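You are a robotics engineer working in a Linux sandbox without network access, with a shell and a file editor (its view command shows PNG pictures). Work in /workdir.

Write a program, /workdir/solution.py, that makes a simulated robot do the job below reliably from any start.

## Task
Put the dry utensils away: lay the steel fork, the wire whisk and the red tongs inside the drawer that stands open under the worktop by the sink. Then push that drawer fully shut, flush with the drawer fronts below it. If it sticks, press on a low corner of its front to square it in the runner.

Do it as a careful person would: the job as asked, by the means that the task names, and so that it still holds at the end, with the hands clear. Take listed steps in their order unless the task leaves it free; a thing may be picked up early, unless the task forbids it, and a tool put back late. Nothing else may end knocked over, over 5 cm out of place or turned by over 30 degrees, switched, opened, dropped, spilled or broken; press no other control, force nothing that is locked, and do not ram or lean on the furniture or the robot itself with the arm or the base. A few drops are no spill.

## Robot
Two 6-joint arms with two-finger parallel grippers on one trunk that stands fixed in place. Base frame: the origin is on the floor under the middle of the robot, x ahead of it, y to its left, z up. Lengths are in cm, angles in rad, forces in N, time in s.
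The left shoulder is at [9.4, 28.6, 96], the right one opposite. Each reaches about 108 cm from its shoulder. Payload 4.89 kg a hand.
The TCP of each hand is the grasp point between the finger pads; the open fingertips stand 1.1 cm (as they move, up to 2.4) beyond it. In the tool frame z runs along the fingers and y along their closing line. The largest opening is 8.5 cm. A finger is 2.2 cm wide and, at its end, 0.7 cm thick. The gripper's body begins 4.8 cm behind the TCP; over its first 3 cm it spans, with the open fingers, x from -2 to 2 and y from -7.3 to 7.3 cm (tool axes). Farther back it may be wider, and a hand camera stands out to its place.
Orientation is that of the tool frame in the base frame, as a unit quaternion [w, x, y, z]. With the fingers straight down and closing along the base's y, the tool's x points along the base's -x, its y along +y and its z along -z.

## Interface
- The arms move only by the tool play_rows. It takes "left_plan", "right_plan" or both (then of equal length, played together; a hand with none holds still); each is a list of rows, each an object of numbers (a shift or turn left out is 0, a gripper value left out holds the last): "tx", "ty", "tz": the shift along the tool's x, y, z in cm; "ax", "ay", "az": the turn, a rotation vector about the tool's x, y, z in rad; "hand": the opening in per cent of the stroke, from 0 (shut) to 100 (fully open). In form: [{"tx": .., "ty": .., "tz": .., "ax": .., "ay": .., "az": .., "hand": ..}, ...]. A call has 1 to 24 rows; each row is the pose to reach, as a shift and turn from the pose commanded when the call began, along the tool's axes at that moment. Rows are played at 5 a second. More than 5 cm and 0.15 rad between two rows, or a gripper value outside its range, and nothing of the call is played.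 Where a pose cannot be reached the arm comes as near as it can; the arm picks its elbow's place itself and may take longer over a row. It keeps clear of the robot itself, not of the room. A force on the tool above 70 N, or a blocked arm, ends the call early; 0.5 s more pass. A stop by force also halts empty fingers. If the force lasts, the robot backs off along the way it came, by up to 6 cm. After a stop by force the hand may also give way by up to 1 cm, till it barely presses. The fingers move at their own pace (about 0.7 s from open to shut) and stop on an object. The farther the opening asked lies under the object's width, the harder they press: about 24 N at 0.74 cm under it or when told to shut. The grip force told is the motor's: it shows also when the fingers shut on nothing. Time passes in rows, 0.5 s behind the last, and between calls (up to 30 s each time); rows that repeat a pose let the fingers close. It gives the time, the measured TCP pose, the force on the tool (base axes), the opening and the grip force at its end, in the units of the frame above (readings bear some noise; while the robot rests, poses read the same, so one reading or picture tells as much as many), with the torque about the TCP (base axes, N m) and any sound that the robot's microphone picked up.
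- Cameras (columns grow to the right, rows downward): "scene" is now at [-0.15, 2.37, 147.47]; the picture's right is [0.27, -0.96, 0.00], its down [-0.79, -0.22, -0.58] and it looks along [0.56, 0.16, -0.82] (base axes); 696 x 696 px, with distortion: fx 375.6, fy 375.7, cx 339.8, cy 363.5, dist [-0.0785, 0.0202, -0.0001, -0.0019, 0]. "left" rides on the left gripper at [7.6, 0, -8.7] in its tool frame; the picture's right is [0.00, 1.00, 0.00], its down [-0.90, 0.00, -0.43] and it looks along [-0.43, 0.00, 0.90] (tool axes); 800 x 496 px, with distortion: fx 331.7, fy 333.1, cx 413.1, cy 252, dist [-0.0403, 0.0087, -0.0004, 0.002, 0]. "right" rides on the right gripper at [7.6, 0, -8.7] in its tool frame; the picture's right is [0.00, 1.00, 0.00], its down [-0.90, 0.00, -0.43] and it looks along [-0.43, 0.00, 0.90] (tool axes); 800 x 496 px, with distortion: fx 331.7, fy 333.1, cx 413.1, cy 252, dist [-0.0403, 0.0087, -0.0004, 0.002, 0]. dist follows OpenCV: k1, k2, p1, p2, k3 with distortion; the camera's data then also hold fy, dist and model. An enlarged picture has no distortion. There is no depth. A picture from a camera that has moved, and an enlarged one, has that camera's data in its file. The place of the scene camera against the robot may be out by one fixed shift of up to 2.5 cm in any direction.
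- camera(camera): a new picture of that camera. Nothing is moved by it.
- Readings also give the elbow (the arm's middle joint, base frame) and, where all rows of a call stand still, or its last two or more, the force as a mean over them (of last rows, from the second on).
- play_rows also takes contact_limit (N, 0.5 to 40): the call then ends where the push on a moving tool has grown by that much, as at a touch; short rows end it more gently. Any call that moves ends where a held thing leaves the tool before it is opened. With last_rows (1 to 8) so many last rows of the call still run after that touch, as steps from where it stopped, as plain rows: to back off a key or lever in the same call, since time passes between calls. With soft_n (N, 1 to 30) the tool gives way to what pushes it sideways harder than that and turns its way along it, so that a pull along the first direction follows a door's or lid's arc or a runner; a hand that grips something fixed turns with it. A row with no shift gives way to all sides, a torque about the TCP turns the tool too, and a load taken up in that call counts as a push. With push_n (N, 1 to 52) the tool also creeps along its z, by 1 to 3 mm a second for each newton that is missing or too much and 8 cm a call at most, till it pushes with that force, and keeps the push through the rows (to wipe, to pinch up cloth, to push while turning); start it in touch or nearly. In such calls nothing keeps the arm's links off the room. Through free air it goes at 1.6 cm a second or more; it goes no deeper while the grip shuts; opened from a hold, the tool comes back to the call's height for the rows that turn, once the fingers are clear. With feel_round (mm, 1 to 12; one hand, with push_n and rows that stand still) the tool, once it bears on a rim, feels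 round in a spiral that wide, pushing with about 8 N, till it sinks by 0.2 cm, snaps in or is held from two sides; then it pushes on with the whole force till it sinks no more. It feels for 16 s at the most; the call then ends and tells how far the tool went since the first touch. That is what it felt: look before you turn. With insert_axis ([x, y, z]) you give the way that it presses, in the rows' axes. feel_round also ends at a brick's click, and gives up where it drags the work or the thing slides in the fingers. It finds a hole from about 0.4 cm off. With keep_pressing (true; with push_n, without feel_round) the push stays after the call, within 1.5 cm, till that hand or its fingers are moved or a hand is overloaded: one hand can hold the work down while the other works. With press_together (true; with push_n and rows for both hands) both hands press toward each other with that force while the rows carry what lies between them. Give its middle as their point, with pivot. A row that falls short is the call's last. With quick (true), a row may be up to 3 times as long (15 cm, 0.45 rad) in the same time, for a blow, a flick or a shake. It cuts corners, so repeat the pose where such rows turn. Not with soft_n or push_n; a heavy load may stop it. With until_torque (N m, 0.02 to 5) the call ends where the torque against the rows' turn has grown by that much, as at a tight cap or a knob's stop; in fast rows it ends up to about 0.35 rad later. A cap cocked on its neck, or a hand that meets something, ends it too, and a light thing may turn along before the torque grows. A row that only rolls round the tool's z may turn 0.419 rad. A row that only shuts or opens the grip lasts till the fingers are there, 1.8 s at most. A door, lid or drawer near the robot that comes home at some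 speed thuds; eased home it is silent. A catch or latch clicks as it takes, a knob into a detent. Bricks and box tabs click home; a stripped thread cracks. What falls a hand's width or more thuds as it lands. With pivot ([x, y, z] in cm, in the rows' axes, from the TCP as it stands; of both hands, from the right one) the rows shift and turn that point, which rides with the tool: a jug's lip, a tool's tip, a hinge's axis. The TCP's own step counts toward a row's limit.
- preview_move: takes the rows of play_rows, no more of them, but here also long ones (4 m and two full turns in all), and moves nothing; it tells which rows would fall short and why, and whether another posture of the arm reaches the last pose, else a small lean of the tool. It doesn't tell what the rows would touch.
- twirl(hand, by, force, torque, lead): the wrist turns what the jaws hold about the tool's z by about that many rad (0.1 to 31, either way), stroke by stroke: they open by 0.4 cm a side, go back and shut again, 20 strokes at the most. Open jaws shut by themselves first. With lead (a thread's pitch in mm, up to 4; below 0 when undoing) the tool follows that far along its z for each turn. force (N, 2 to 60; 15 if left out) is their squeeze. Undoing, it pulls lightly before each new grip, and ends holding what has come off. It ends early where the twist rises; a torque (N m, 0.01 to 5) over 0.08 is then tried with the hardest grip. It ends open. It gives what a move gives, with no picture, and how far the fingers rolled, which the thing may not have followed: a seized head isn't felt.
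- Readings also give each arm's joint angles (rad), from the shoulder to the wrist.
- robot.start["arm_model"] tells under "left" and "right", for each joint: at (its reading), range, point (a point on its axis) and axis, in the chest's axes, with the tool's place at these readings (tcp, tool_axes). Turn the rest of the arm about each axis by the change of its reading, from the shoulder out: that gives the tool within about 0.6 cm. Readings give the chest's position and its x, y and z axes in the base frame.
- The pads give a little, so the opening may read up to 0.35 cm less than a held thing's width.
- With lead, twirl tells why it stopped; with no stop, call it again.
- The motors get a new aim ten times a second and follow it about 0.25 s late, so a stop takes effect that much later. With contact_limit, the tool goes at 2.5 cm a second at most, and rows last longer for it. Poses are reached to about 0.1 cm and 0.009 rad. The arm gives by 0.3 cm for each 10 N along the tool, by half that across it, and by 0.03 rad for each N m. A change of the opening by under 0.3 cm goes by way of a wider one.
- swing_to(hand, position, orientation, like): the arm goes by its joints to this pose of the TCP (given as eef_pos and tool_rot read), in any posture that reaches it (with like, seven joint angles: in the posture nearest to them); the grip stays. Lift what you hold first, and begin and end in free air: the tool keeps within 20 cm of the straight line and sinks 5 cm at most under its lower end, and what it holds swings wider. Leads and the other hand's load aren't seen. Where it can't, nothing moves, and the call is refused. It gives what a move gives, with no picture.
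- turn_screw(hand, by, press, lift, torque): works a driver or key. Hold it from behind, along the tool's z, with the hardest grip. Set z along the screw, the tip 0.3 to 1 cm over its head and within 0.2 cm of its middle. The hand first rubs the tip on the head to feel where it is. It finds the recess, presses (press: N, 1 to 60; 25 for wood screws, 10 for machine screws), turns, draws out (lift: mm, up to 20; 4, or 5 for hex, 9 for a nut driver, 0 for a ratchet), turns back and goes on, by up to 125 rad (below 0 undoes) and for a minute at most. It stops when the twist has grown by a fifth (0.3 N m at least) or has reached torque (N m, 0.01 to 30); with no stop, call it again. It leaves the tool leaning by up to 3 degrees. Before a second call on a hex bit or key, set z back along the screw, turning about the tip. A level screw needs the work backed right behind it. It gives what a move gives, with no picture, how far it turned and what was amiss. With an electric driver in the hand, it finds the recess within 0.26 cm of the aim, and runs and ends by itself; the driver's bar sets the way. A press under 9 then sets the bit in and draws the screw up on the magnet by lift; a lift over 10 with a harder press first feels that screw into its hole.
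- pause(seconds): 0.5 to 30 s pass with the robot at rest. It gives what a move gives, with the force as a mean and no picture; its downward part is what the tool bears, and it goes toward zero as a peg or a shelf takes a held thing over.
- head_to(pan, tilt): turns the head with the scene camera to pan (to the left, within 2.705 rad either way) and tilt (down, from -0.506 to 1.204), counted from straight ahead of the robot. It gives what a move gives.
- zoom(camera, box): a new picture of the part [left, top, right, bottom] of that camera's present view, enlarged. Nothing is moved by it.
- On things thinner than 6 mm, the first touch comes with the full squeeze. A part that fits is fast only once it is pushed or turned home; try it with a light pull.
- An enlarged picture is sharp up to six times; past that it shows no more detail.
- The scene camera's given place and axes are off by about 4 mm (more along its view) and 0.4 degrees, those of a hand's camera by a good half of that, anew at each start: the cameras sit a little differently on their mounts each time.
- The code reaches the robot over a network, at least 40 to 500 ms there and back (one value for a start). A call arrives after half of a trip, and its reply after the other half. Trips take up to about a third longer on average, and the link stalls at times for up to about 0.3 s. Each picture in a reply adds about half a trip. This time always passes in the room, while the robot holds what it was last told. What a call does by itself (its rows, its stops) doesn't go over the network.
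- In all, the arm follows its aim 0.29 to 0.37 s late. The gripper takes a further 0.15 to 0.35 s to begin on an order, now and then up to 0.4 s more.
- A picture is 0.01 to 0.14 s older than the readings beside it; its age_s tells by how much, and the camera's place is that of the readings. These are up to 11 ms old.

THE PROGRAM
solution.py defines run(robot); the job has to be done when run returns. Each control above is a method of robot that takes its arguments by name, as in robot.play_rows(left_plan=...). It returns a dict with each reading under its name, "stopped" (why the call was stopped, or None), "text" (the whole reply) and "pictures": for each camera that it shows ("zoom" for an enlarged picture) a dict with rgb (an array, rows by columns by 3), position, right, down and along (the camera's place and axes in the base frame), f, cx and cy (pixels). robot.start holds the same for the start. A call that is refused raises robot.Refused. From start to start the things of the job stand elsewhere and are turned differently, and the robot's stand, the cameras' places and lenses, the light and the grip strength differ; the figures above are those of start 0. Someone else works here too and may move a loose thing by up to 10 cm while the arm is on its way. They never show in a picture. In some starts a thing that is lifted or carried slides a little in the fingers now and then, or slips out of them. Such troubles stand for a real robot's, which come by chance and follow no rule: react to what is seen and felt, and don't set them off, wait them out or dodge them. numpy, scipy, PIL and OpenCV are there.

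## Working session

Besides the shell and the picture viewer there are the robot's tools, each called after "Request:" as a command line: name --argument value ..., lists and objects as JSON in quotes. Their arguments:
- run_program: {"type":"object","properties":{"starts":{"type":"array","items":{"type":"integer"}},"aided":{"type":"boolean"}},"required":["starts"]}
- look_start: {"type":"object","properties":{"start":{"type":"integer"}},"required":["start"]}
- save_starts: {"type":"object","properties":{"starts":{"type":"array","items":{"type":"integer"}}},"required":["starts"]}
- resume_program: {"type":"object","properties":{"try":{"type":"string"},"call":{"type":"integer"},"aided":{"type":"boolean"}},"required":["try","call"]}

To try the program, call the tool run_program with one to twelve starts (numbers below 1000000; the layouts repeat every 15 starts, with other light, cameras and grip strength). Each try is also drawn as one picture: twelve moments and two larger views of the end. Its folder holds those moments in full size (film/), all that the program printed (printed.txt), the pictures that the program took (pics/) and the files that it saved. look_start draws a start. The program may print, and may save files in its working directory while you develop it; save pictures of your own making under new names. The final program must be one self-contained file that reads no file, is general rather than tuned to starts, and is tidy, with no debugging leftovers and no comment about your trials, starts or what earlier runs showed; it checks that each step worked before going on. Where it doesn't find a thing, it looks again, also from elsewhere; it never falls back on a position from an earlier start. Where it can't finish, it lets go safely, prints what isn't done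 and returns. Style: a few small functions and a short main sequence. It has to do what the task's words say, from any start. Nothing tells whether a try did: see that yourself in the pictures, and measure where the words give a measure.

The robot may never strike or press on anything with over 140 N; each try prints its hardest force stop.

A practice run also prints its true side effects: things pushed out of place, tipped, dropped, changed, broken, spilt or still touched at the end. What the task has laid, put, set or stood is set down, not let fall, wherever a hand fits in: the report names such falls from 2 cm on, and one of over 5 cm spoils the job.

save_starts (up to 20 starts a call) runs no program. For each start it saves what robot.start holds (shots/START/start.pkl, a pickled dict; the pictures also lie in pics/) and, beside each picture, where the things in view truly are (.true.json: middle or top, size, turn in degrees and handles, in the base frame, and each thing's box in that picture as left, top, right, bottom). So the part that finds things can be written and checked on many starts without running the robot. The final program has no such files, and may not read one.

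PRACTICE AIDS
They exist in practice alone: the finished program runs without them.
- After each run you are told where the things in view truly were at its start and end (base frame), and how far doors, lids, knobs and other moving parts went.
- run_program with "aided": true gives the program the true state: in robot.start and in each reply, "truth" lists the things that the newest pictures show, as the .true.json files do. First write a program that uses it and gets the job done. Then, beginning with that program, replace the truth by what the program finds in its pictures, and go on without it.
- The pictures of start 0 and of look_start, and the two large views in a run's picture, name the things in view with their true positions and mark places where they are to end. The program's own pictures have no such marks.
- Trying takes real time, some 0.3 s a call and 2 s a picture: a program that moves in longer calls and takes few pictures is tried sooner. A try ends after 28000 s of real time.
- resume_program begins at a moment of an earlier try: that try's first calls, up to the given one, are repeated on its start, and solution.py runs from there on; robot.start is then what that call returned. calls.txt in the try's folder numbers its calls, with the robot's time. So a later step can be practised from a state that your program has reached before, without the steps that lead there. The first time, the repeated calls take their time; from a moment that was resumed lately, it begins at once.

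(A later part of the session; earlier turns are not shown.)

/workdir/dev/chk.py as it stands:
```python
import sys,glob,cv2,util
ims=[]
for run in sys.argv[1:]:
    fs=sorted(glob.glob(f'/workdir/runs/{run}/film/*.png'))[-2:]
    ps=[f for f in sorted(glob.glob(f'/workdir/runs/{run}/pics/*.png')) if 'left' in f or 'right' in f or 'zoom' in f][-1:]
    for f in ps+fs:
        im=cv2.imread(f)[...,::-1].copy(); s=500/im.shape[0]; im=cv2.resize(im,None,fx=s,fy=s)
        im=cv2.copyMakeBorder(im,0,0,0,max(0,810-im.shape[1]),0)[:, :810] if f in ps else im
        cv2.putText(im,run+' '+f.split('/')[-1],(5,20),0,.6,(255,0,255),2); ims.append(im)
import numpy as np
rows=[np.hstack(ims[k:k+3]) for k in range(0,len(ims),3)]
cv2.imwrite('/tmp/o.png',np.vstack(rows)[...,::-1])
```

View /tmp/o.png

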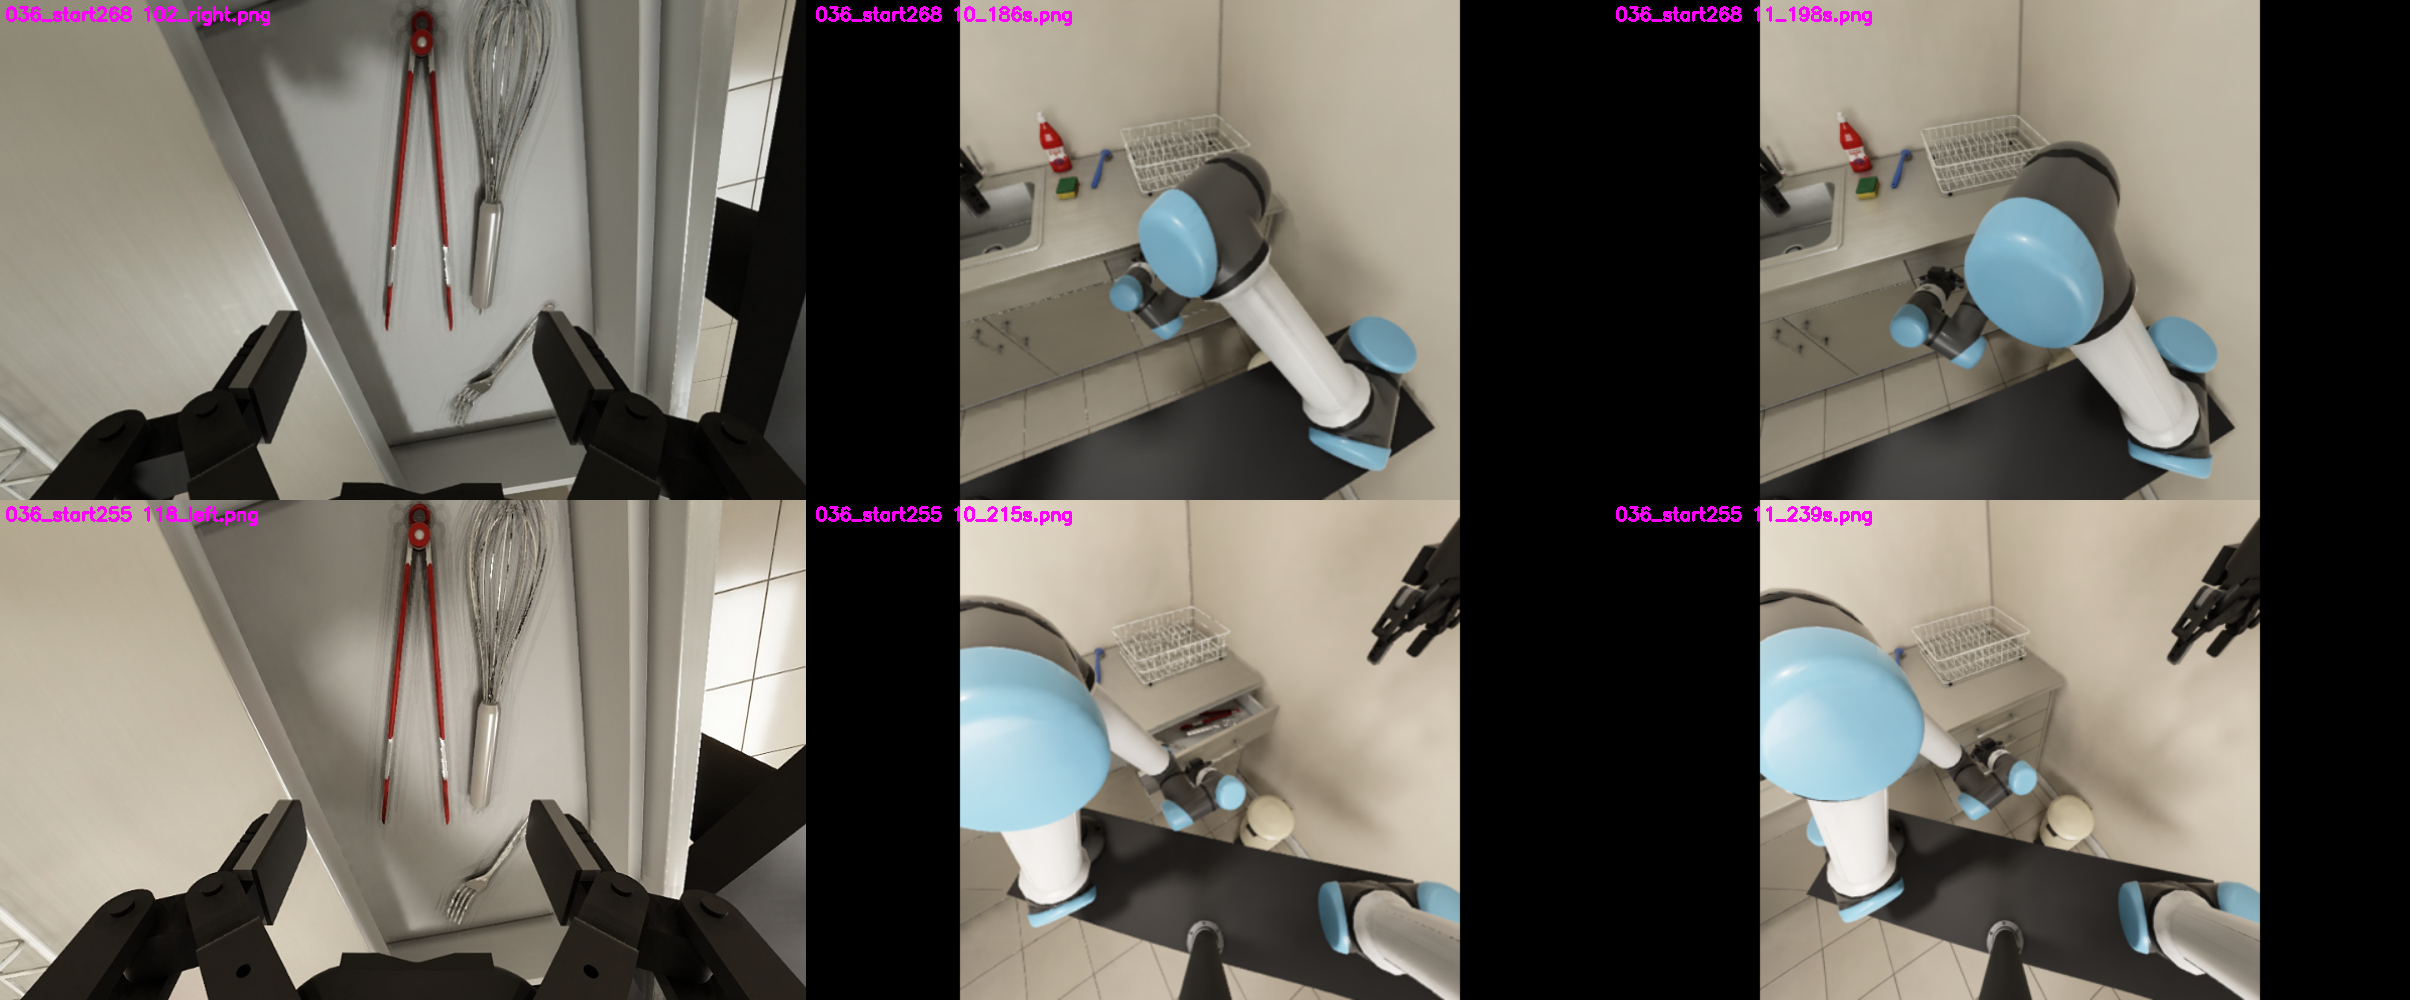

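Request:
run_program --starts '[3000,3001,3002,3003,3004,3005,3006,3007,3008,3009,3010,3011]'

```text
start 3000: the program ran to its end; ended at 225 s after 99 calls; force stops 0; side effects: none; picture: runs/037_start3000/film.png
truly, at the start (base frame, cm): fork middle [55.6, 54.2, 92.1], turned 126.0 degrees; top sink drawer inside top [59.2, 18.4, 76.8], turned -45.0 degrees; whisk middle [64.2, 22.6, 93.7], turned 173.0 degrees; tongs middle [41.7, 39.7, 92.5], turned -33.0 degrees; top sink drawer middle [54.5, 13.7, 78.7], slid to 30.0 (shut 0.0, open 47.5); dish rack middle [89.8, 37.5, 97.3], turned -45.0 degrees; sponge middle [58.0, 69.3, 92.6]; dish brush middle [74.2, 67.2, 93.0], turned 25.0 degrees; washing-up liquid middle [69.3, 83.4, 102.2], turned -45.0 degrees
truly, at the end (base frame, cm): fork middle [61.6, 39.9, 77.8], turned 90.0 degrees; whisk middle [74.7, 22.5, 79.4], turned -61.0 degrees; tongs middle [77.4, 26.5, 78.2], turned 119.0 degrees; top sink drawer middle [75.7, 34.9, 78.7], slid to -0.0 (shut 0.0, open 47.5); second sink drawer middle [75.7, 34.9, 64.1], slid to -0.0 (shut 0.0, open 47.5)
truly, parts that move: top sink drawer slides from 0 (shut) to 475 (open) mm: 300 at the start, 0 to 300 on the way, -0 at the end; second sink drawer slides from 0 (shut) to 475 (open) mm: 0 at the start, 0 to 0 on the way, -0 at the end; third sink drawer slides from 0 (shut) to 475 (open) mm: 0 at the start, 0 to 0 on the way, 0 at the end
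The drawer is shut.

start 3001: the program ran to its end; ended at 234 s after 105 calls; force stops 0; side effects: none; picture: runs/037_start3001/film.png
truly, at the start (base frame, cm): fork middle [72.1, 32.1, 92.1], turned 130.0 degrees; top sink drawer inside top [80.4, -2.8, 76.8], turned -45.0 degrees; whisk middle [88.6, 0.8, 93.7], turned 138.0 degrees; tongs middle [59.0, 25.9, 92.5], turned 123.0 degrees; top sink drawer middle [75.7, -7.5, 78.7], slid to 30.0 (shut 0.0, open 47.5)
truly, at the end (base frame, cm): fork middle [82.8, 18.9, 77.8], turned 90.0 degrees; whisk middle [95.7, 0.5, 79.3], turned -59.0 degrees; tongs middle [100.1, 4.1, 78.2], turned 119.0 degrees; top sink drawer middle [96.9, 13.8, 78.7], slid to -0.0 (shut 0.0, open 47.5); second sink drawer middle [96.9, 13.8, 64.1], slid to -0.0 (shut 0.0, open 47.5)
truly, parts that move: top sink drawer slides from 0 (shut) to 475 (open) mm: 300 at the start, 0 to 300 on the way, -0 at the end; second sink drawer slides from 0 (shut) to 475 (open) mm: 0 at the start, 0 to 0 on the way, -0 at the end; third sink drawer slides from 0 (shut) to 475 (open) mm: 0 at the start, 0 to 0 on the way, 0 at the end
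The drawer is shut.

start 3002: the program ran to its end; ended at 231 s after 96 calls; force stops 0; side effects: none; picture: runs/037_start3002/film.png
truly, at the start (base frame, cm): fork middle [77.4, 28.1, 92.1], turned -42.0 degrees; top sink drawer inside top [80.4, -2.8, 76.8], turned -45.0 degrees; whisk middle [94.5, -8.9, 93.7], turned -67.0 degrees; tongs middle [67.0, 28.6, 92.5], turned 129.0 degrees; top sink drawer middle [75.7, -7.5, 78.7], slid to 30.0 (shut 0.0, open 47.5)
truly, at the end (base frame, cm): fork middle [83.1, 18.6, 77.8], turned -74.0 degrees; whisk middle [97.2, 1.0, 79.2], turned -62.0 degrees; tongs middle [100.5, 3.4, 78.2], turned 120.0 degrees; top sink drawer middle [96.9, 13.8, 78.7], slid to -0.0 (shut 0.0, open 47.5); second sink drawer middle [96.9, 13.8, 64.1], slid to -0.0 (shut 0.0, open 47.5)
truly, parts that move: top sink drawer slides from 0 (shut) to 475 (open) mm: 300 at the start, 0 to 300 on the way, -0 at the end; second sink drawer slides from 0 (shut) to 475 (open) mm: 0 at the start, 0 to 0 on the way, -0 at the end; third sink drawer slides from 0 (shut) to 475 (open) mm: 0 at the start, 0 to 0 on the way, 0 at the end
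The drawer is shut.

start 3003: the program ran to its end; ended at 200 s after 91 calls; force stops 0; side effects: none; picture: runs/037_start3003/film.png
truly, at the start (base frame, cm): fork middle [86.5, -4.9, 92.1], turned 70.0 degrees; top sink drawer inside top [64.9, -28.9, 76.8], turned -90.0 degrees; whisk middle [72.7, -41.7, 93.7], turned -71.0 degrees; tongs middle [76.2, -1.0, 92.5], turned 90.0 degrees; top sink drawer middle [58.3, -28.9, 78.7], slid to 30.0 (shut 0.0, open 47.5)
truly, at the end (base frame, cm): fork middle [81.9, -14.8, 77.8], turned 45.0 degrees; whisk middle [79.1, -36.8, 79.4], turned -105.0 degrees; tongs middle [83.7, -35.4, 78.2], turned 76.0 degrees; top sink drawer middle [88.3, -28.9, 78.7], slid to -0.0 (shut 0.0, open 47.5); second sink drawer middle [88.3, -28.9, 64.1], slid to -0.0 (shut 0.0, open 47.5)
truly, parts that move: top sink drawer slides from 0 (shut) to 475 (open) mm: 300 at the start, 0 to 300 on the way, -0 at the end; second sink drawer slides from 0 (shut) to 475 (open) mm: 0 at the start, 0 to 0 on the way, -0 at the end; third sink drawer slides from 0 (shut) to 475 (open) mm: 0 at the start, 0 to 0 on the way, 0 at the end
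The drawer is shut.

start 3004: the program ran to its end; ended at 221 s after 106 calls; force stops 0; side effects: none; picture: runs/037_start3004/film.png
truly, at the start (base frame, cm): fork middle [60.2, 53.7, 92.1], turned -53.0 degrees; top sink drawer inside top [59.2, 18.4, 76.8], turned -45.0 degrees; whisk middle [69.2, 17.3, 93.7], turned 119.0 degrees; tongs middle [47.6, 37.8, 92.5], turned 104.0 degrees; top sink drawer middle [54.5, 13.7, 78.7], slid to 30.0 (shut 0.0, open 47.5); sponge middle [58.0, 69.3, 92.6]; washing-up liquid middle [69.3, 83.4, 102.2], turned -45.0 degrees; dish brush middle [74.2, 67.2, 93.0], turned 25.0 degrees
truly, at the end (base frame, cm): fork middle [61.2, 40.4, 77.8], turned -74.0 degrees; whisk middle [74.8, 22.7, 79.4], turned -60.0 degrees; tongs middle [77.9, 27.4, 78.2], turned 120.0 degrees; top sink drawer middle [75.7, 34.9, 78.7], slid to -0.0 (shut 0.0, open 47.5); second sink drawer middle [75.7, 34.9, 64.1], slid to -0.0 (shut 0.0, open 47.5)
truly, parts that move: top sink drawer slides from 0 (shut) to 475 (open) mm: 300 at the start, -0 to 300 on the way, -0 at the end; second sink drawer slides from 0 (shut) to 475 (open) mm: 0 at the start, 0 to 0 on the way, -0 at the end; third sink drawer slides from 0 (shut) to 475 (open) mm: 0 at the start, 0 to 0 on the way, 0 at the end
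Looking again, because the tongs could not be seen at the same place again.
The drawer is shut.

start 3005: the program ran to its end; ended at 184 s after 97 calls; force stops 0; side effects: none; picture: runs/037_start3005/film.png
truly, at the start (base frame, cm): fork middle [81.9, 1.3, 92.1], turned 85.0 degrees; top sink drawer inside top [59.9, -23.9, 76.8], turned -90.0 degrees; whisk middle [63.6, -30.4, 93.7], turned -101.0 degrees; tongs middle [69.0, 10.9, 92.7], turned 82.0 degrees; top sink drawer middle [53.3, -23.9, 78.7], slid to 30.0 (shut 0.0, open 47.5)
truly, at the end (base frame, cm): fork middle [76.7, -10.0, 77.8], turned 46.0 degrees; whisk middle [73.9, -32.2, 79.4], turned -106.0 degrees; tongs middle [78.6, -33.0, 78.2], turned 76.0 degrees; top sink drawer middle [83.3, -23.9, 78.7], slid to -0.0 (shut 0.0, open 47.5); second sink drawer middle [83.3, -23.9, 64.1], slid to -0.0 (shut 0.0, open 47.5)
truly, parts that move: top sink drawer slides from 0 (shut) to 475 (open) mm: 300 at the start, -0 to 300 on the way, -0 at the end; second sink drawer slides from 0 (shut) to 475 (open) mm: 0 at the start, 0 to 0 on the way, -0 at the end; third sink drawer slides from 0 (shut) to 475 (open) mm: 0 at the start, 0 to 0 on the way, 0 at the end
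The drawer is shut.

start 3006: the program ran to its end; ended at 199 s after 98 calls; force stops 0; side effects: none; picture: runs/037_start3006/film.png
truly, at the start (base frame, cm): fork middle [88.8, 2.2, 92.1], turned 98.0 degrees; top sink drawer inside top [69.9, -23.9, 76.8], turned -90.0 degrees; whisk middle [73.5, -31.6, 93.7], turned -75.0 degrees; tongs middle [74.8, 11.7, 92.7], turned -114.0 degrees; top sink drawer middle [63.2, -23.9, 78.7], slid to 30.0 (shut 0.0, open 47.5)
truly, at the end (base frame, cm): fork middle [86.6, -11.8, 77.8], turned 60.0 degrees; whisk middle [83.5, -31.8, 79.4], turned -106.0 degrees; top sink drawer middle [93.2, -23.9, 78.7], slid to -0.0 (shut 0.0, open 47.5); second sink drawer middle [93.2, -23.9, 64.1], slid to -0.0 (shut 0.0, open 47.5)
truly, parts that move: top sink drawer slides from 0 (shut) to 475 (open) mm: 300 at the start, -0 to 300 on the way, -0 at the end; second sink drawer slides from 0 (shut) to 475 (open) mm: 0 at the start, 0 to 0 on the way, -0 at the end; third sink drawer slides from 0 (shut) to 475 (open) mm: 0 at the start, 0 to 0 on the way, 0 at the end
The drawer is shut.

start 3007: the program ran to its end; ended at 222 s after 108 calls; force stops 0; side effects: none; picture: runs/037_start3007/film.png
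truly, at the start (base frame, cm): fork middle [67.2, -6.4, 92.1], turned 8.0 degrees; top sink drawer inside top [49.9, -23.9, 76.8], turned -90.0 degrees; whisk middle [55.5, -32.1, 93.7], turned -102.0 degrees; tongs middle [58.5, 12.2, 92.7], turned -93.0 degrees; top sink drawer middle [43.3, -23.9, 78.7], slid to 30.0 (shut 0.0, open 47.5); sponge middle [85.0, 13.0, 92.6]
truly, at the end (base frame, cm): fork middle [66.1, -10.1, 77.8], turned 45.0 degrees; whisk middle [63.6, -31.5, 79.4], turned -106.0 degrees; tongs middle [67.9, -31.2, 78.2], turned 75.0 degrees; top sink drawer middle [73.3, -23.9, 78.7], slid to -0.0 (shut 0.0, open 47.5)
truly, parts that move: top sink drawer slides from 0 (shut) to 475 (open) mm: 300 at the start, -0 to 300 on the way, -0 at the end; second sink drawer slides from 0 (shut) to 475 (open) mm: 0 at the start, 0 to 0 on the way, -0 at the end; right sink cupboard door turns from 0 (shut) to 94 (open) degrees: 0 at the start, 0 to 0 on the way, 0 at the end; third sink drawer slides from 0 (shut) to 475 (open) mm: 0 at the start, 0 to 0 on the way, 0 at the end
The drawer is shut.

start 3008: the program ran to its end; ended at 252 s after 103 calls; force stops 0; side effects: none; picture: runs/037_start3008/film.png
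truly, at the start (base frame, cm): fork middle [82.0, 3.0, 92.1], turned -90.0 degrees; top sink drawer inside top [59.9, -23.9, 76.8], turned -90.0 degrees; whisk middle [73.1, -35.4, 93.7], turned -94.0 degrees; tongs middle [73.7, 4.4, 92.5], turned 94.0 degrees; top sink drawer middle [53.3, -23.9, 78.7], slid to 30.0 (shut 0.0, open 47.5)
truly, at the end (base frame, cm): fork middle [76.8, -10.0, 77.8], turned -135.0 degrees; whisk middle [74.5, -31.9, 79.2], turned -107.0 degrees; tongs middle [79.1, -30.9, 78.2], turned 76.0 degrees; top sink drawer middle [83.3, -23.9, 78.7], slid to -0.0 (shut 0.0, open 47.5); second sink drawer middle [83.3, -23.9, 64.1], slid to -0.0 (shut 0.0, open 47.5)
truly, parts that move: top sink drawer slides from 0 (shut) to 475 (open) mm: 300 at the start, -0 to 300 on the way, -0 at the end; second sink drawer slides from 0 (shut) to 475 (open) mm: 0 at the start, 0 to 0 on the way, -0 at the end
The drawer is shut.

start 3009: the program ran to its end; ended at 206 s after 92 calls; force stops 0; side effects: none; picture: runs/037_start3009/film.png
truly, at the start (base frame, cm): fork middle [71.1, 35.1, 92.1], turned 128.0 degrees; top sink drawer inside top [80.4, -2.8, 76.8], turned -45.0 degrees; whisk middle [87.1, -5.8, 93.7], turned -55.0 degrees; tongs middle [65.8, 23.9, 92.5], turned 159.0 degrees; top sink drawer middle [75.7, -7.5, 78.7], slid to 30.0 (shut 0.0, open 47.5)
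truly, at the end (base frame, cm): fork middle [82.8, 18.8, 77.8], turned 90.0 degrees; whisk middle [96.2, 0.6, 79.4], turned -62.0 degrees; tongs middle [100.2, 3.9, 78.2], turned 120.0 degrees; top sink drawer middle [96.9, 13.8, 78.7], slid to -0.0 (shut 0.0, open 47.5); second sink drawer middle [96.9, 13.8, 64.1], slid to -0.0 (shut 0.0, open 47.5)
truly, parts that move: top sink drawer slides from 0 (shut) to 475 (open) mm: 300 at the start, 0 to 300 on the way, -0 at the end; second sink drawer slides from 0 (shut) to 475 (open) mm: 0 at the start, 0 to 0 on the way, -0 at the end; third sink drawer slides from 0 (shut) to 475 (open) mm: 0 at the start, 0 to 0 on the way, 0 at the end
The drawer is shut.

start 3010: the program ran to its end; ended at 204 s after 94 calls; force stops 0; side effects: none; picture: runs/037_start3010/film.png
truly, at the start (base frame, cm): fork middle [76.4, 29.8, 92.1], turned 135.0 degrees; top sink drawer inside top [80.4, -2.8, 76.8], turned -45.0 degrees; whisk middle [84.4, -3.5, 93.7], turned 139.0 degrees; tongs middle [75.9, 23.1, 92.5], turned -44.0 degrees; top sink drawer middle [75.7, -7.5, 78.7], slid to 30.0 (shut 0.0, open 47.5)
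truly, at the end (base frame, cm): fork middle [82.6, 18.9, 77.8], turned 90.0 degrees; whisk middle [96.7, 1.0, 79.4], turned -60.0 degrees; tongs middle [102.3, 6.5, 78.2], turned -45.0 degrees; top sink drawer middle [96.9, 13.8, 78.7], slid to -0.0 (shut 0.0, open 47.5); second sink drawer middle [96.9, 13.8, 64.1], slid to -0.0 (shut 0.0, open 47.5)
truly, parts that move: top sink drawer slides from 0 (shut) to 475 (open) mm: 300 at the start, -0 to 300 on the way, -0 at the end; second sink drawer slides from 0 (shut) to 475 (open) mm: 0 at the start, 0 to 0 on the way, -0 at the end; third sink drawer slides from 0 (shut) to 475 (open) mm: 0 at the start, 0 to 0 on the way, 0 at the end
The drawer is shut.

start 3011: the program ran to its end; ended at 240 s after 103 calls; force stops 0; side effects: none; picture: runs/037_start3011/film.png
truly, at the start (base frame, cm): fork middle [51.9, 48.1, 92.1], turned -56.0 degrees; top sink drawer inside top [59.2, 11.3, 76.8], turned -45.0 degrees; whisk middle [68.9, 12.7, 93.7], turned -66.0 degrees; tongs middle [46.4, 31.6, 92.3], turned -13.0 degrees; top sink drawer middle [54.5, 6.6, 78.7], slid to 30.0 (shut 0.0, open 47.5); sponge middle [58.0, 62.2, 92.6]; dish brush middle [74.2, 60.1, 93.0], turned 25.0 degrees; washing-up liquid middle [69.3, 76.4, 102.2], turned -45.0 degrees
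truly, at the end (base frame, cm): fork middle [61.6, 33.3, 77.8], turned -75.0 degrees; whisk middle [74.8, 15.4, 79.4], turned -61.0 degrees; tongs middle [77.7, 19.1, 78.2], turned 120.0 degrees; top sink drawer middle [75.7, 27.9, 78.7], slid to -0.0 (shut 0.0, open 47.5); second sink drawer middle [75.7, 27.9, 64.1], slid to -0.0 (shut 0.0, open 47.5)
truly, parts that move: top sink drawer slides from 0 (shut) to 475 (open) mm: 300 at the start, 0 to 300 on the way, -0 at the end; second sink drawer slides from 0 (shut) to 475 (open) mm: 0 at the start, 0 to 0 on the way, -0 at the end; third sink drawer slides from 0 (shut) to 475 (open) mm: 0 at the start, 0 to 0 on the way, 0 at the end
Looking again, because the fork could not be seen at the same place again.
The drawer is shut.
```

```bash
cd /workdir; diff solution.py dev/main_v7.py && echo "solution is v7"; ls runs | tail -3; python dev/chk.py 037_start3006 037_start3004
```

```text
solution is v7
037_start3009
037_start3010
037_start3011
```

View /tmp/o.png

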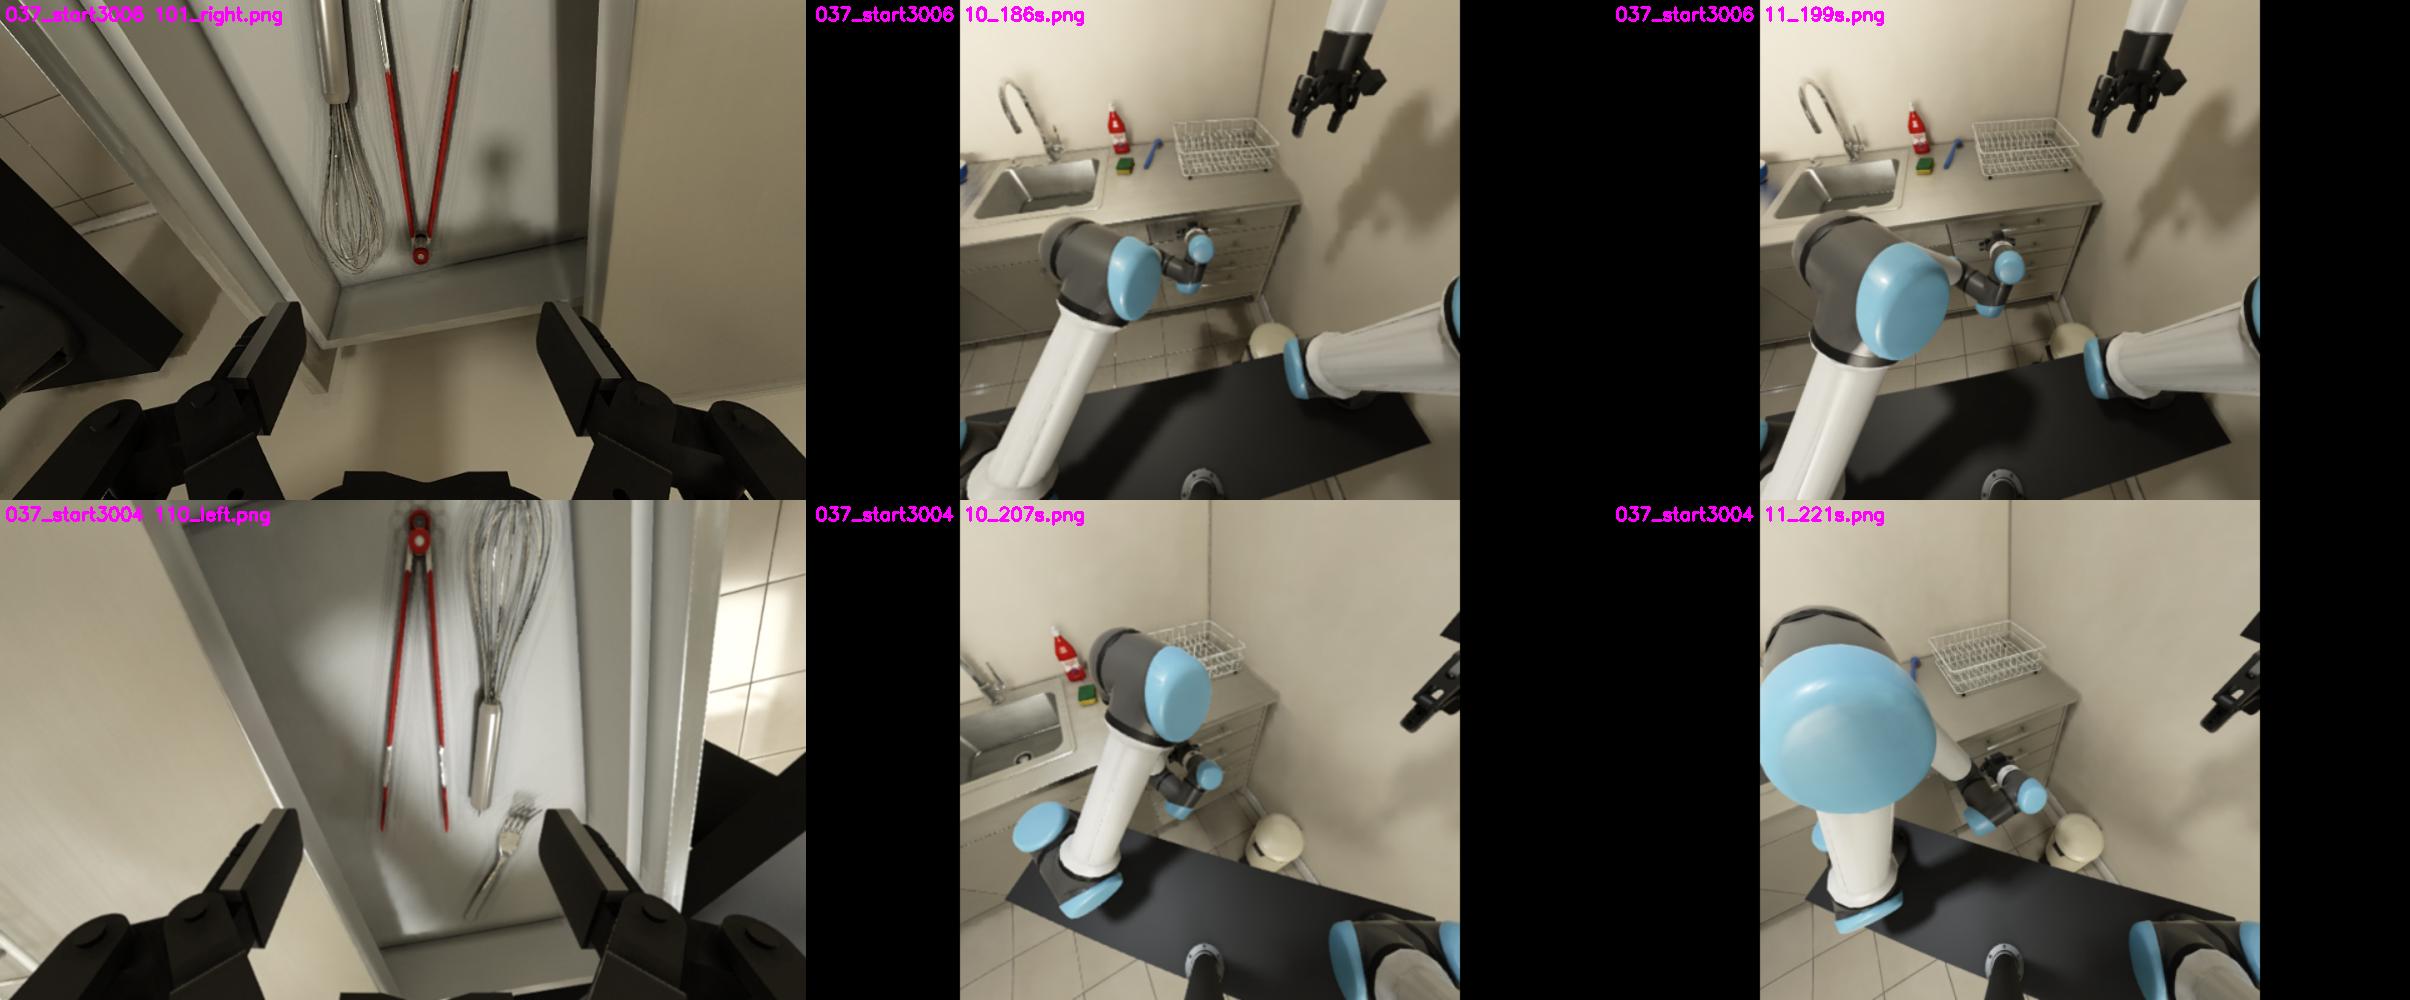

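Request:
run_program --starts '[3012,3013,3014,3015,3016,3017,3020,3022,3024,3027,3028,3029]'

```text
start 3012: the program ran to its end; ended at 208 s after 95 calls; force stops 0; side effects: none; picture: runs/038_start3012/film.png
truly, at the start (base frame, cm): fork middle [76.5, 2.4, 92.1], turned 56.0 degrees; top sink drawer inside top [54.9, -28.9, 76.8], turned -90.0 degrees; whisk middle [65.2, -33.8, 93.7], turned -72.0 degrees; tongs middle [60.8, 5.8, 92.5], turned -92.0 degrees; top sink drawer middle [48.3, -28.9, 78.7], slid to 30.0 (shut 0.0, open 47.5)
truly, at the end (base frame, cm): fork middle [71.7, -15.1, 77.8], turned 45.0 degrees; whisk middle [68.9, -36.7, 79.4], turned -106.0 degrees; tongs middle [73.4, -36.4, 78.2], turned 75.0 degrees; top sink drawer middle [78.3, -28.9, 78.7], slid to -0.0 (shut 0.0, open 47.5); second sink drawer middle [78.3, -28.9, 64.1], slid to 0.0 (shut 0.0, open 47.5)
truly, parts that move: top sink drawer slides from 0 (shut) to 475 (open) mm: 300 at the start, -0 to 300 on the way, -0 at the end; second sink drawer slides from 0 (shut) to 475 (open) mm: 0 at the start, 0 to 0 on the way, 0 at the end; third sink drawer slides from 0 (shut) to 475 (open) mm: 0 at the start, 0 to 0 on the way, 0 at the end
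The drawer is shut.

start 3013: the program ran to its end; ended at 245 s after 110 calls; force stops 0; side effects: none; picture: runs/038_start3013/film.png
truly, at the start (base frame, cm): fork middle [85.0, 3.1, 92.1], turned 98.0 degrees; top sink drawer inside top [59.9, -23.9, 76.8], turned -90.0 degrees; whisk middle [72.2, -33.1, 93.7], turned 88.0 degrees; tongs middle [71.4, -0.5, 92.5], turned 101.0 degrees; top sink drawer middle [53.3, -23.9, 78.7], slid to 30.0 (shut 0.0, open 47.5)
truly, at the end (base frame, cm): fork middle [76.7, -10.1, 77.8], turned 46.0 degrees; whisk middle [74.2, -32.1, 79.4], turned -105.0 degrees; tongs middle [79.5, -33.1, 78.2], turned 75.0 degrees; top sink drawer middle [83.3, -23.9, 78.7], slid to -0.0 (shut 0.0, open 47.5); second sink drawer middle [83.3, -23.9, 64.1], slid to -0.0 (shut 0.0, open 47.5)
truly, parts that move: top sink drawer slides from 0 (shut) to 475 (open) mm: 300 at the start, -0 to 300 on the way, -0 at the end; second sink drawer slides from 0 (shut) to 475 (open) mm: 0 at the start, 0 to 0 on the way, -0 at the end; third sink drawer slides from 0 (shut) to 475 (open) mm: 0 at the start, 0 to 0 on the way, 0 at the end
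Looking again, because the fork could not be seen at the same place again.
The drawer is shut.

start 3014: the program ran to its end; ended at 207 s after 102 calls; force stops 0; side effects: none; picture: runs/038_start3014/film.png
truly, at the start (base frame, cm): fork middle [82.8, 22.1, 92.1], turned -52.0 degrees; top sink drawer inside top [87.5, -9.9, 76.8], turned -45.0 degrees; whisk middle [100.5, -10.7, 93.7], turned -48.0 degrees; tongs middle [73.8, 10.5, 92.5], turned -49.0 degrees; top sink drawer middle [82.8, -14.6, 78.7], slid to 30.0 (shut 0.0, open 47.5)
truly, at the end (base frame, cm): fork middle [89.4, 12.1, 77.8], turned -75.0 degrees; whisk middle [104.1, -6.3, 79.2], turned -62.0 degrees; tongs middle [106.3, -1.5, 78.2], turned 120.0 degrees; top sink drawer middle [104.0, 6.6, 78.7], slid to -0.0 (shut 0.0, open 47.5); second sink drawer middle [104.0, 6.6, 64.1], slid to -0.0 (shut 0.0, open 47.5)
truly, parts that move: top sink drawer slides from 0 (shut) to 475 (open) mm: 300 at the start, -0 to 300 on the way, -0 at the end; second sink drawer slides from 0 (shut) to 475 (open) mm: 0 at the start, 0 to 0 on the way, -0 at the end; third sink drawer slides from 0 (shut) to 475 (open) mm: 0 at the start, 0 to 0 on the way, 0 at the end
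The drawer is shut.

start 3015: the program ran to its end; ended at 212 s after 95 calls; force stops 0; side effects: none; picture: runs/038_start3015/film.png
truly, at the start (base frame, cm): fork middle [55.6, 54.2, 92.1], turned 126.0 degrees; top sink drawer inside top [59.2, 18.4, 76.8], turned -45.0 degrees; whisk middle [64.2, 22.7, 93.7], turned 173.0 degrees; tongs middle [41.7, 39.7, 92.5], turned -33.0 degrees; top sink drawer middle [54.5, 13.7, 78.7], slid to 30.0 (shut 0.0, open 47.5); sponge middle [58.0, 69.3, 92.6]; dish rack middle [89.8, 37.5, 97.3], turned -45.0 degrees; dish brush middle [74.2, 67.2, 93.0], turned 25.0 degrees
truly, at the end (base frame, cm): fork middle [63.6, 37.2, 77.8], turned 90.0 degrees; whisk middle [77.2, 20.3, 79.4], turned -61.0 degrees; tongs middle [80.5, 25.2, 78.2], turned 120.0 degrees; top sink drawer middle [75.7, 35.0, 78.7], slid to -0.0 (shut 0.0, open 47.5); second sink drawer middle [75.7, 35.0, 64.1], slid to -0.0 (shut 0.0, open 47.5)
truly, parts that move: top sink drawer slides from 0 (shut) to 475 (open) mm: 300 at the start, -0 to 300 on the way, -0 at the end; second sink drawer slides from 0 (shut) to 475 (open) mm: 0 at the start, 0 to 0 on the way, -0 at the end; third sink drawer slides from 0 (shut) to 475 (open) mm: 0 at the start, 0 to 0 on the way, 0 at the end; right sink cupboard door turns from 0 (shut) to 94 (open) degrees: 0 at the start, 0 to 0 on the way, 0 at the end
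Trying another push, because the left hand was held up: it fell short.
The drawer is shut.

start 3016: the program ran to its end; ended at 198 s after 96 calls; force stops 0; side effects: none; picture: runs/038_start3016/film.png
truly, at the start (base frame, cm): fork middle [72.1, 32.1, 92.1], turned 130.0 degrees; top sink drawer inside top [80.4, -2.8, 76.8], turned -45.0 degrees; whisk middle [88.6, 0.8, 93.7], turned 138.0 degrees; tongs middle [59.0, 25.9, 92.5], turned 123.0 degrees; top sink drawer middle [75.7, -7.5, 78.7], slid to 30.0 (shut 0.0, open 47.5)
truly, at the end (base frame, cm): fork middle [82.5, 19.2, 77.8], turned 90.0 degrees; whisk middle [96.5, 1.4, 79.4], turned -59.0 degrees; tongs middle [99.7, 4.0, 78.2], turned 120.0 degrees; top sink drawer middle [96.9, 13.8, 78.7], slid to -0.0 (shut 0.0, open 47.5); second sink drawer middle [96.9, 13.8, 64.1], slid to -0.0 (shut 0.0, open 47.5)
truly, parts that move: top sink drawer slides from 0 (shut) to 475 (open) mm: 300 at the start, 0 to 300 on the way, -0 at the end; second sink drawer slides from 0 (shut) to 475 (open) mm: 0 at the start, 0 to 0 on the way, -0 at the end; third sink drawer slides from 0 (shut) to 475 (open) mm: 0 at the start, 0 to 0 on the way, 0 at the end
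The drawer is shut.

start 3017: the program ran to its end; ended at 277 s after 153 calls; force stops 0; side effects: none; picture: runs/038_start3017/film.png
truly, at the start (base frame, cm): fork middle [77.4, 28.1, 92.1], turned -42.0 degrees; top sink drawer inside top [80.4, -2.8, 76.8], turned -45.0 degrees; whisk middle [94.5, -8.9, 93.7], turned -67.0 degrees; tongs middle [67.0, 28.6, 92.5], turned 129.0 degrees; top sink drawer middle [75.7, -7.5, 78.7], slid to 30.0 (shut 0.0, open 47.5)
truly, at the end (base frame, cm): fork middle [82.7, 19.4, 77.8], turned -75.0 degrees; whisk middle [97.0, 2.0, 78.1], turned -61.0 degrees; tongs middle [100.9, 4.8, 78.2], turned 120.0 degrees; top sink drawer middle [96.9, 13.8, 78.7], slid to -0.0 (shut 0.0, open 47.5); second sink drawer middle [96.9, 13.8, 64.1], slid to -0.0 (shut 0.0, open 47.5)
truly, parts that move: top sink drawer slides from 0 (shut) to 475 (open) mm: 300 at the start, 0 to 300 on the way, -0 at the end; second sink drawer slides from 0 (shut) to 475 (open) mm: 0 at the start, 0 to 0 on the way, -0 at the end; third sink drawer slides from 0 (shut) to 475 (open) mm: 0 at the start, 0 to 0 on the way, 0 at the end
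Looking again, because the right hand was held up: stopped in row 3 (right hand): the held thing left the tool; the commanded pose is now the measured one.
Looking again, because the whisk moved between the fingers.
Looking again, because the right hand was held up: stopped in row 2 (right hand): the held thing left the tool; the commanded pose is now the measured one.
The drawer is shut.

start 3020: the program ran to its end; ended at 224 s after 99 calls; force stops 0; side effects: none; picture: runs/038_start3020/film.png
truly, at the start (base frame, cm): fork middle [81.9, 1.3, 92.1], turned 85.0 degrees; top sink drawer inside top [59.9, -23.9, 76.8], turned -90.0 degrees; whisk middle [63.6, -30.4, 93.7], turned -101.0 degrees; tongs middle [69.0, 10.9, 92.7], turned 82.0 degrees; top sink drawer middle [53.3, -23.9, 78.7], slid to 30.0 (shut 0.0, open 47.5)
truly, at the end (base frame, cm): fork middle [76.3, -9.7, 77.8], turned 45.0 degrees; whisk middle [73.5, -31.7, 79.4], turned -106.0 degrees; tongs middle [78.3, -30.5, 78.2], turned 75.0 degrees; top sink drawer middle [83.3, -23.9, 78.7], slid to -0.0 (shut 0.0, open 47.5); second sink drawer middle [83.3, -23.9, 64.1], slid to -0.0 (shut 0.0, open 47.5)
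truly, parts that move: top sink drawer slides from 0 (shut) to 475 (open) mm: 300 at the start, -0 to 300 on the way, -0 at the end; second sink drawer slides from 0 (shut) to 475 (open) mm: 0 at the start, 0 to 0 on the way, -0 at the end; third sink drawer slides from 0 (shut) to 475 (open) mm: 0 at the start, 0 to 0 on the way, 0 at the end
The drawer is shut.

start 3022: the program ran to its end; ended at 194 s after 93 calls; force stops 0; side effects: none; picture: runs/038_start3022/film.png
truly, at the start (base frame, cm): fork middle [67.2, -6.4, 92.1], turned 8.0 degrees; top sink drawer inside top [49.9, -23.9, 76.8], turned -90.0 degrees; whisk middle [55.5, -32.1, 93.7], turned -102.0 degrees; tongs middle [58.5, 12.2, 92.7], turned -93.0 degrees; top sink drawer middle [43.2, -23.9, 78.7], slid to 30.0 (shut 0.0, open 47.5)
truly, at the end (base frame, cm): fork middle [67.0, -10.1, 77.8], turned 45.0 degrees; whisk middle [64.0, -31.6, 79.4], turned -106.0 degrees; tongs middle [69.4, -31.4, 78.2], turned 75.0 degrees; top sink drawer middle [73.2, -23.9, 78.7], slid to -0.0 (shut 0.0, open 47.5)
truly, parts that move: top sink drawer slides from 0 (shut) to 475 (open) mm: 300 at the start, 0 to 300 on the way, -0 at the end; second sink drawer slides from 0 (shut) to 475 (open) mm: 0 at the start, 0 to 0 on the way, -0 at the end; right sink cupboard door turns from 0 (shut) to 94 (open) degrees: 0 at the start, 0 to 0 on the way, 0 at the end; third sink drawer slides from 0 (shut) to 475 (open) mm: 0 at the start, 0 to 0 on the way, 0 at the end
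The drawer is shut.

start 3024: the program ran to its end; ended at 200 s after 92 calls; force stops 0; side effects: none; picture: runs/038_start3024/film.png
truly, at the start (base frame, cm): fork middle [71.1, 35.1, 92.1], turned 128.0 degrees; top sink drawer inside top [80.4, -2.8, 76.8], turned -45.0 degrees; whisk middle [87.1, -5.8, 93.7], turned -55.0 degrees; tongs middle [65.8, 23.9, 92.5], turned 159.0 degrees; top sink drawer middle [75.7, -7.5, 78.7], slid to 30.0 (shut 0.0, open 47.5); sponge middle [79.2, 48.1, 92.6]
truly, at the end (base frame, cm): fork middle [82.7, 19.1, 77.8], turned 90.0 degrees; whisk middle [96.4, 1.3, 79.4], turned -61.0 degrees; tongs middle [100.0, 4.3, 78.2], turned 120.0 degrees; top sink drawer middle [96.9, 13.8, 78.7], slid to -0.0 (shut 0.0, open 47.5); second sink drawer middle [96.9, 13.8, 64.1], slid to -0.0 (shut 0.0, open 47.5)
truly, parts that move: top sink drawer slides from 0 (shut) to 475 (open) mm: 300 at the start, 0 to 300 on the way, -0 at the end; second sink drawer slides from 0 (shut) to 475 (open) mm: 0 at the start, 0 to 0 on the way, -0 at the end; third sink drawer slides from 0 (shut) to 475 (open) mm: 0 at the start, 0 to 0 on the way, 0 at the end
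The drawer is shut.

start 3027: the program ran to its end; ended at 214 s after 95 calls; force stops 0; side effects: none; picture: runs/038_start3027/film.png
truly, at the start (base frame, cm): fork middle [76.5, 2.4, 92.1], turned 56.0 degrees; top sink drawer inside top [54.9, -28.9, 76.8], turned -90.0 degrees; whisk middle [65.2, -33.8, 93.7], turned -72.0 degrees; tongs middle [60.8, 5.8, 92.5], turned -92.0 degrees; top sink drawer middle [48.3, -28.9, 78.7], slid to 30.0 (shut 0.0, open 47.5); dish rack middle [90.0, -37.0, 97.3], turned -90.0 degrees
truly, at the end (base frame, cm): fork middle [71.8, -15.0, 77.8], turned 45.0 degrees; whisk middle [69.1, -37.2, 79.4], turned -105.0 degrees; tongs middle [74.2, -38.4, 78.2], turned 75.0 degrees; top sink drawer middle [78.3, -28.9, 78.7], slid to -0.0 (shut 0.0, open 47.5); second sink drawer middle [78.3, -28.9, 64.1], slid to -0.0 (shut 0.0, open 47.5)
truly, parts that move: top sink drawer slides from 0 (shut) to 475 (open) mm: 300 at the start, -0 to 300 on the way, -0 at the end; second sink drawer slides from 0 (shut) to 475 (open) mm: 0 at the start, 0 to 0 on the way, -0 at the end; third sink drawer slides from 0 (shut) to 475 (open) mm: 0 at the start, 0 to 0 on the way, 0 at the end
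The drawer is shut.

start 3028: the program ran to its end; ended at 235 s after 107 calls; force stops 0; side effects: none; picture: runs/038_start3028/film.png
truly, at the start (base frame, cm): fork middle [85.0, 3.1, 92.1], turned 98.0 degrees; top sink drawer inside top [59.9, -23.9, 76.8], turned -90.0 degrees; whisk middle [72.2, -33.1, 93.7], turned 88.0 degrees; tongs middle [71.4, -0.5, 92.5], turned 101.0 degrees; top sink drawer middle [53.2, -23.9, 78.7], slid to 30.0 (shut 0.0, open 47.5)
truly, at the end (base frame, cm): fork middle [76.6, -9.8, 77.8], turned 45.0 degrees; whisk middle [73.6, -31.5, 79.4], turned -106.0 degrees; tongs middle [78.2, -30.6, 78.2], turned 75.0 degrees; top sink drawer middle [83.2, -23.9, 78.7], slid to -0.0 (shut 0.0, open 47.5); second sink drawer middle [83.2, -23.9, 64.1], slid to -0.0 (shut 0.0, open 47.5)
truly, parts that move: top sink drawer slides from 0 (shut) to 475 (open) mm: 300 at the start, -0 to 300 on the way, -0 at the end; second sink drawer slides from 0 (shut) to 475 (open) mm: 0 at the start, 0 to 0 on the way, -0 at the end
Looking again, because the whisk could not be seen at the same place again.
The drawer is shut.

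start 3029: the program ran to its end; ended at 209 s after 101 calls; force stops 0; side effects: none; picture: runs/038_start3029/film.png
truly, at the start (base frame, cm): fork middle [82.8, 22.1, 92.1], turned -52.0 degrees; top sink drawer inside top [87.5, -9.9, 76.8], turned -45.0 degrees; whisk middle [100.5, -10.7, 93.7], turned -48.0 degrees; tongs middle [73.8, 10.5, 92.5], turned -49.0 degrees; top sink drawer middle [82.8, -14.6, 78.7], slid to 30.0 (shut 0.0, open 47.5)
truly, at the end (base frame, cm): fork middle [89.8, 11.8, 77.8], turned -75.0 degrees; whisk middle [104.2, -5.7, 79.2], turned -63.0 degrees; tongs middle [106.5, -1.5, 78.2], turned 120.0 degrees; top sink drawer middle [104.0, 6.6, 78.7], slid to -0.0 (shut 0.0, open 47.5); second sink drawer middle [104.0, 6.6, 64.1], slid to -0.0 (shut 0.0, open 47.5)
truly, parts that move: top sink drawer slides from 0 (shut) to 475 (open) mm: 300 at the start, -0 to 300 on the way, -0 at the end; second sink drawer slides from 0 (shut) to 475 (open) mm: 0 at the start, 0 to 0 on the way, -0 at the end; third sink drawer slides from 0 (shut) to 475 (open) mm: 0 at the start, 0 to 0 on the way, 0 at the end
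The drawer is shut.
```

```bash
cd /workdir; cat runs/038_start3015/printed.txt | tail -5; cut -c1-220 runs/038_start3015/calls.txt | head -20; echo ...; cut -c1-260 runs/038_start3015/calls.txt | tail -28; ls runs/038_start3015/pics runs/038_start3015
```

```text
Trying another push, because the left hand was held up: it fell short.
The drawer is shut.
1 1.6 s play_rows
2 3.2 s play_rows
3 3.4 s camera
4 6.1 s play_rows
5 8.7 s play_rows
6 8.9 s zoom
7 12.3 s play_rows
8 12.4 s zoom
9 15.1 s play_rows
10 15.2 s zoom
11 20.4 s play_rows
12 20.5 s zoom
13 26.0 s play_rows
14 26.2 s camera
15 28.5 s play_rows
16 29.7 s play_rows
17 29.9 s camera
18 31.4 s play_rows
19 34.2 s play_rows
20 35.2 s play_rows
...
68 139.1 s play_rows
69 142.5 s play_rows
70 145.6 s play_rows
71 152.4 s play_rows
72 155.4 s play_rows
73 156.6 s play_rows
74 158.4 s play_rows
75 160.2 s play_rows
76 161.9 s play_rows
77 162.1 s camera
78 167.9 s play_rows
79 170.1 s play_rows
80 172.2 s play_rows
81 173.6 s play_rows
82 177.3 s play_rows
83 179.3 s play_rows
84 186.8 s play_rows
85 188.2 s play_rows
86 193.9 s play_rows
87 197.9 s play_rows
88 199.1 s play_rows
89 202.6 s play_rows
90 203.6 s play_rows
91 204.8 s play_rows
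92 208.1 s play_rows
93 209.2 s play_rows
94 210.5 s play_rows
95 211.9 s play_rows
runs/038_start3015:
calls.txt
film
film.png
pics
printed.txt
solution.py

runs/038_start3015/pics:
000_left.json
000_left.png
000_right.json
000_right.png
000_scene.json
000_scene.png
003_scene.json
003_scene.png
007_zoom.json
007_zoom.png
009_zoom.json
009_zoom.png
012_zoom.json
012_zoom.png
015_zoom.json
015_zoom.png
018_left.json
018_left.png
021_left.json
021_left.png
026_left.json
026_left.png
042_left.json
042_left.png
045_left.json
045_left.png
048_left.json
048_left.png
053_left.json
053_left.png
070_left.json
070_left.png
073_left.json
073_left.png
076_left.json
076_left.png
081_left.json
081_left.png
098_left.json
098_left.png
```

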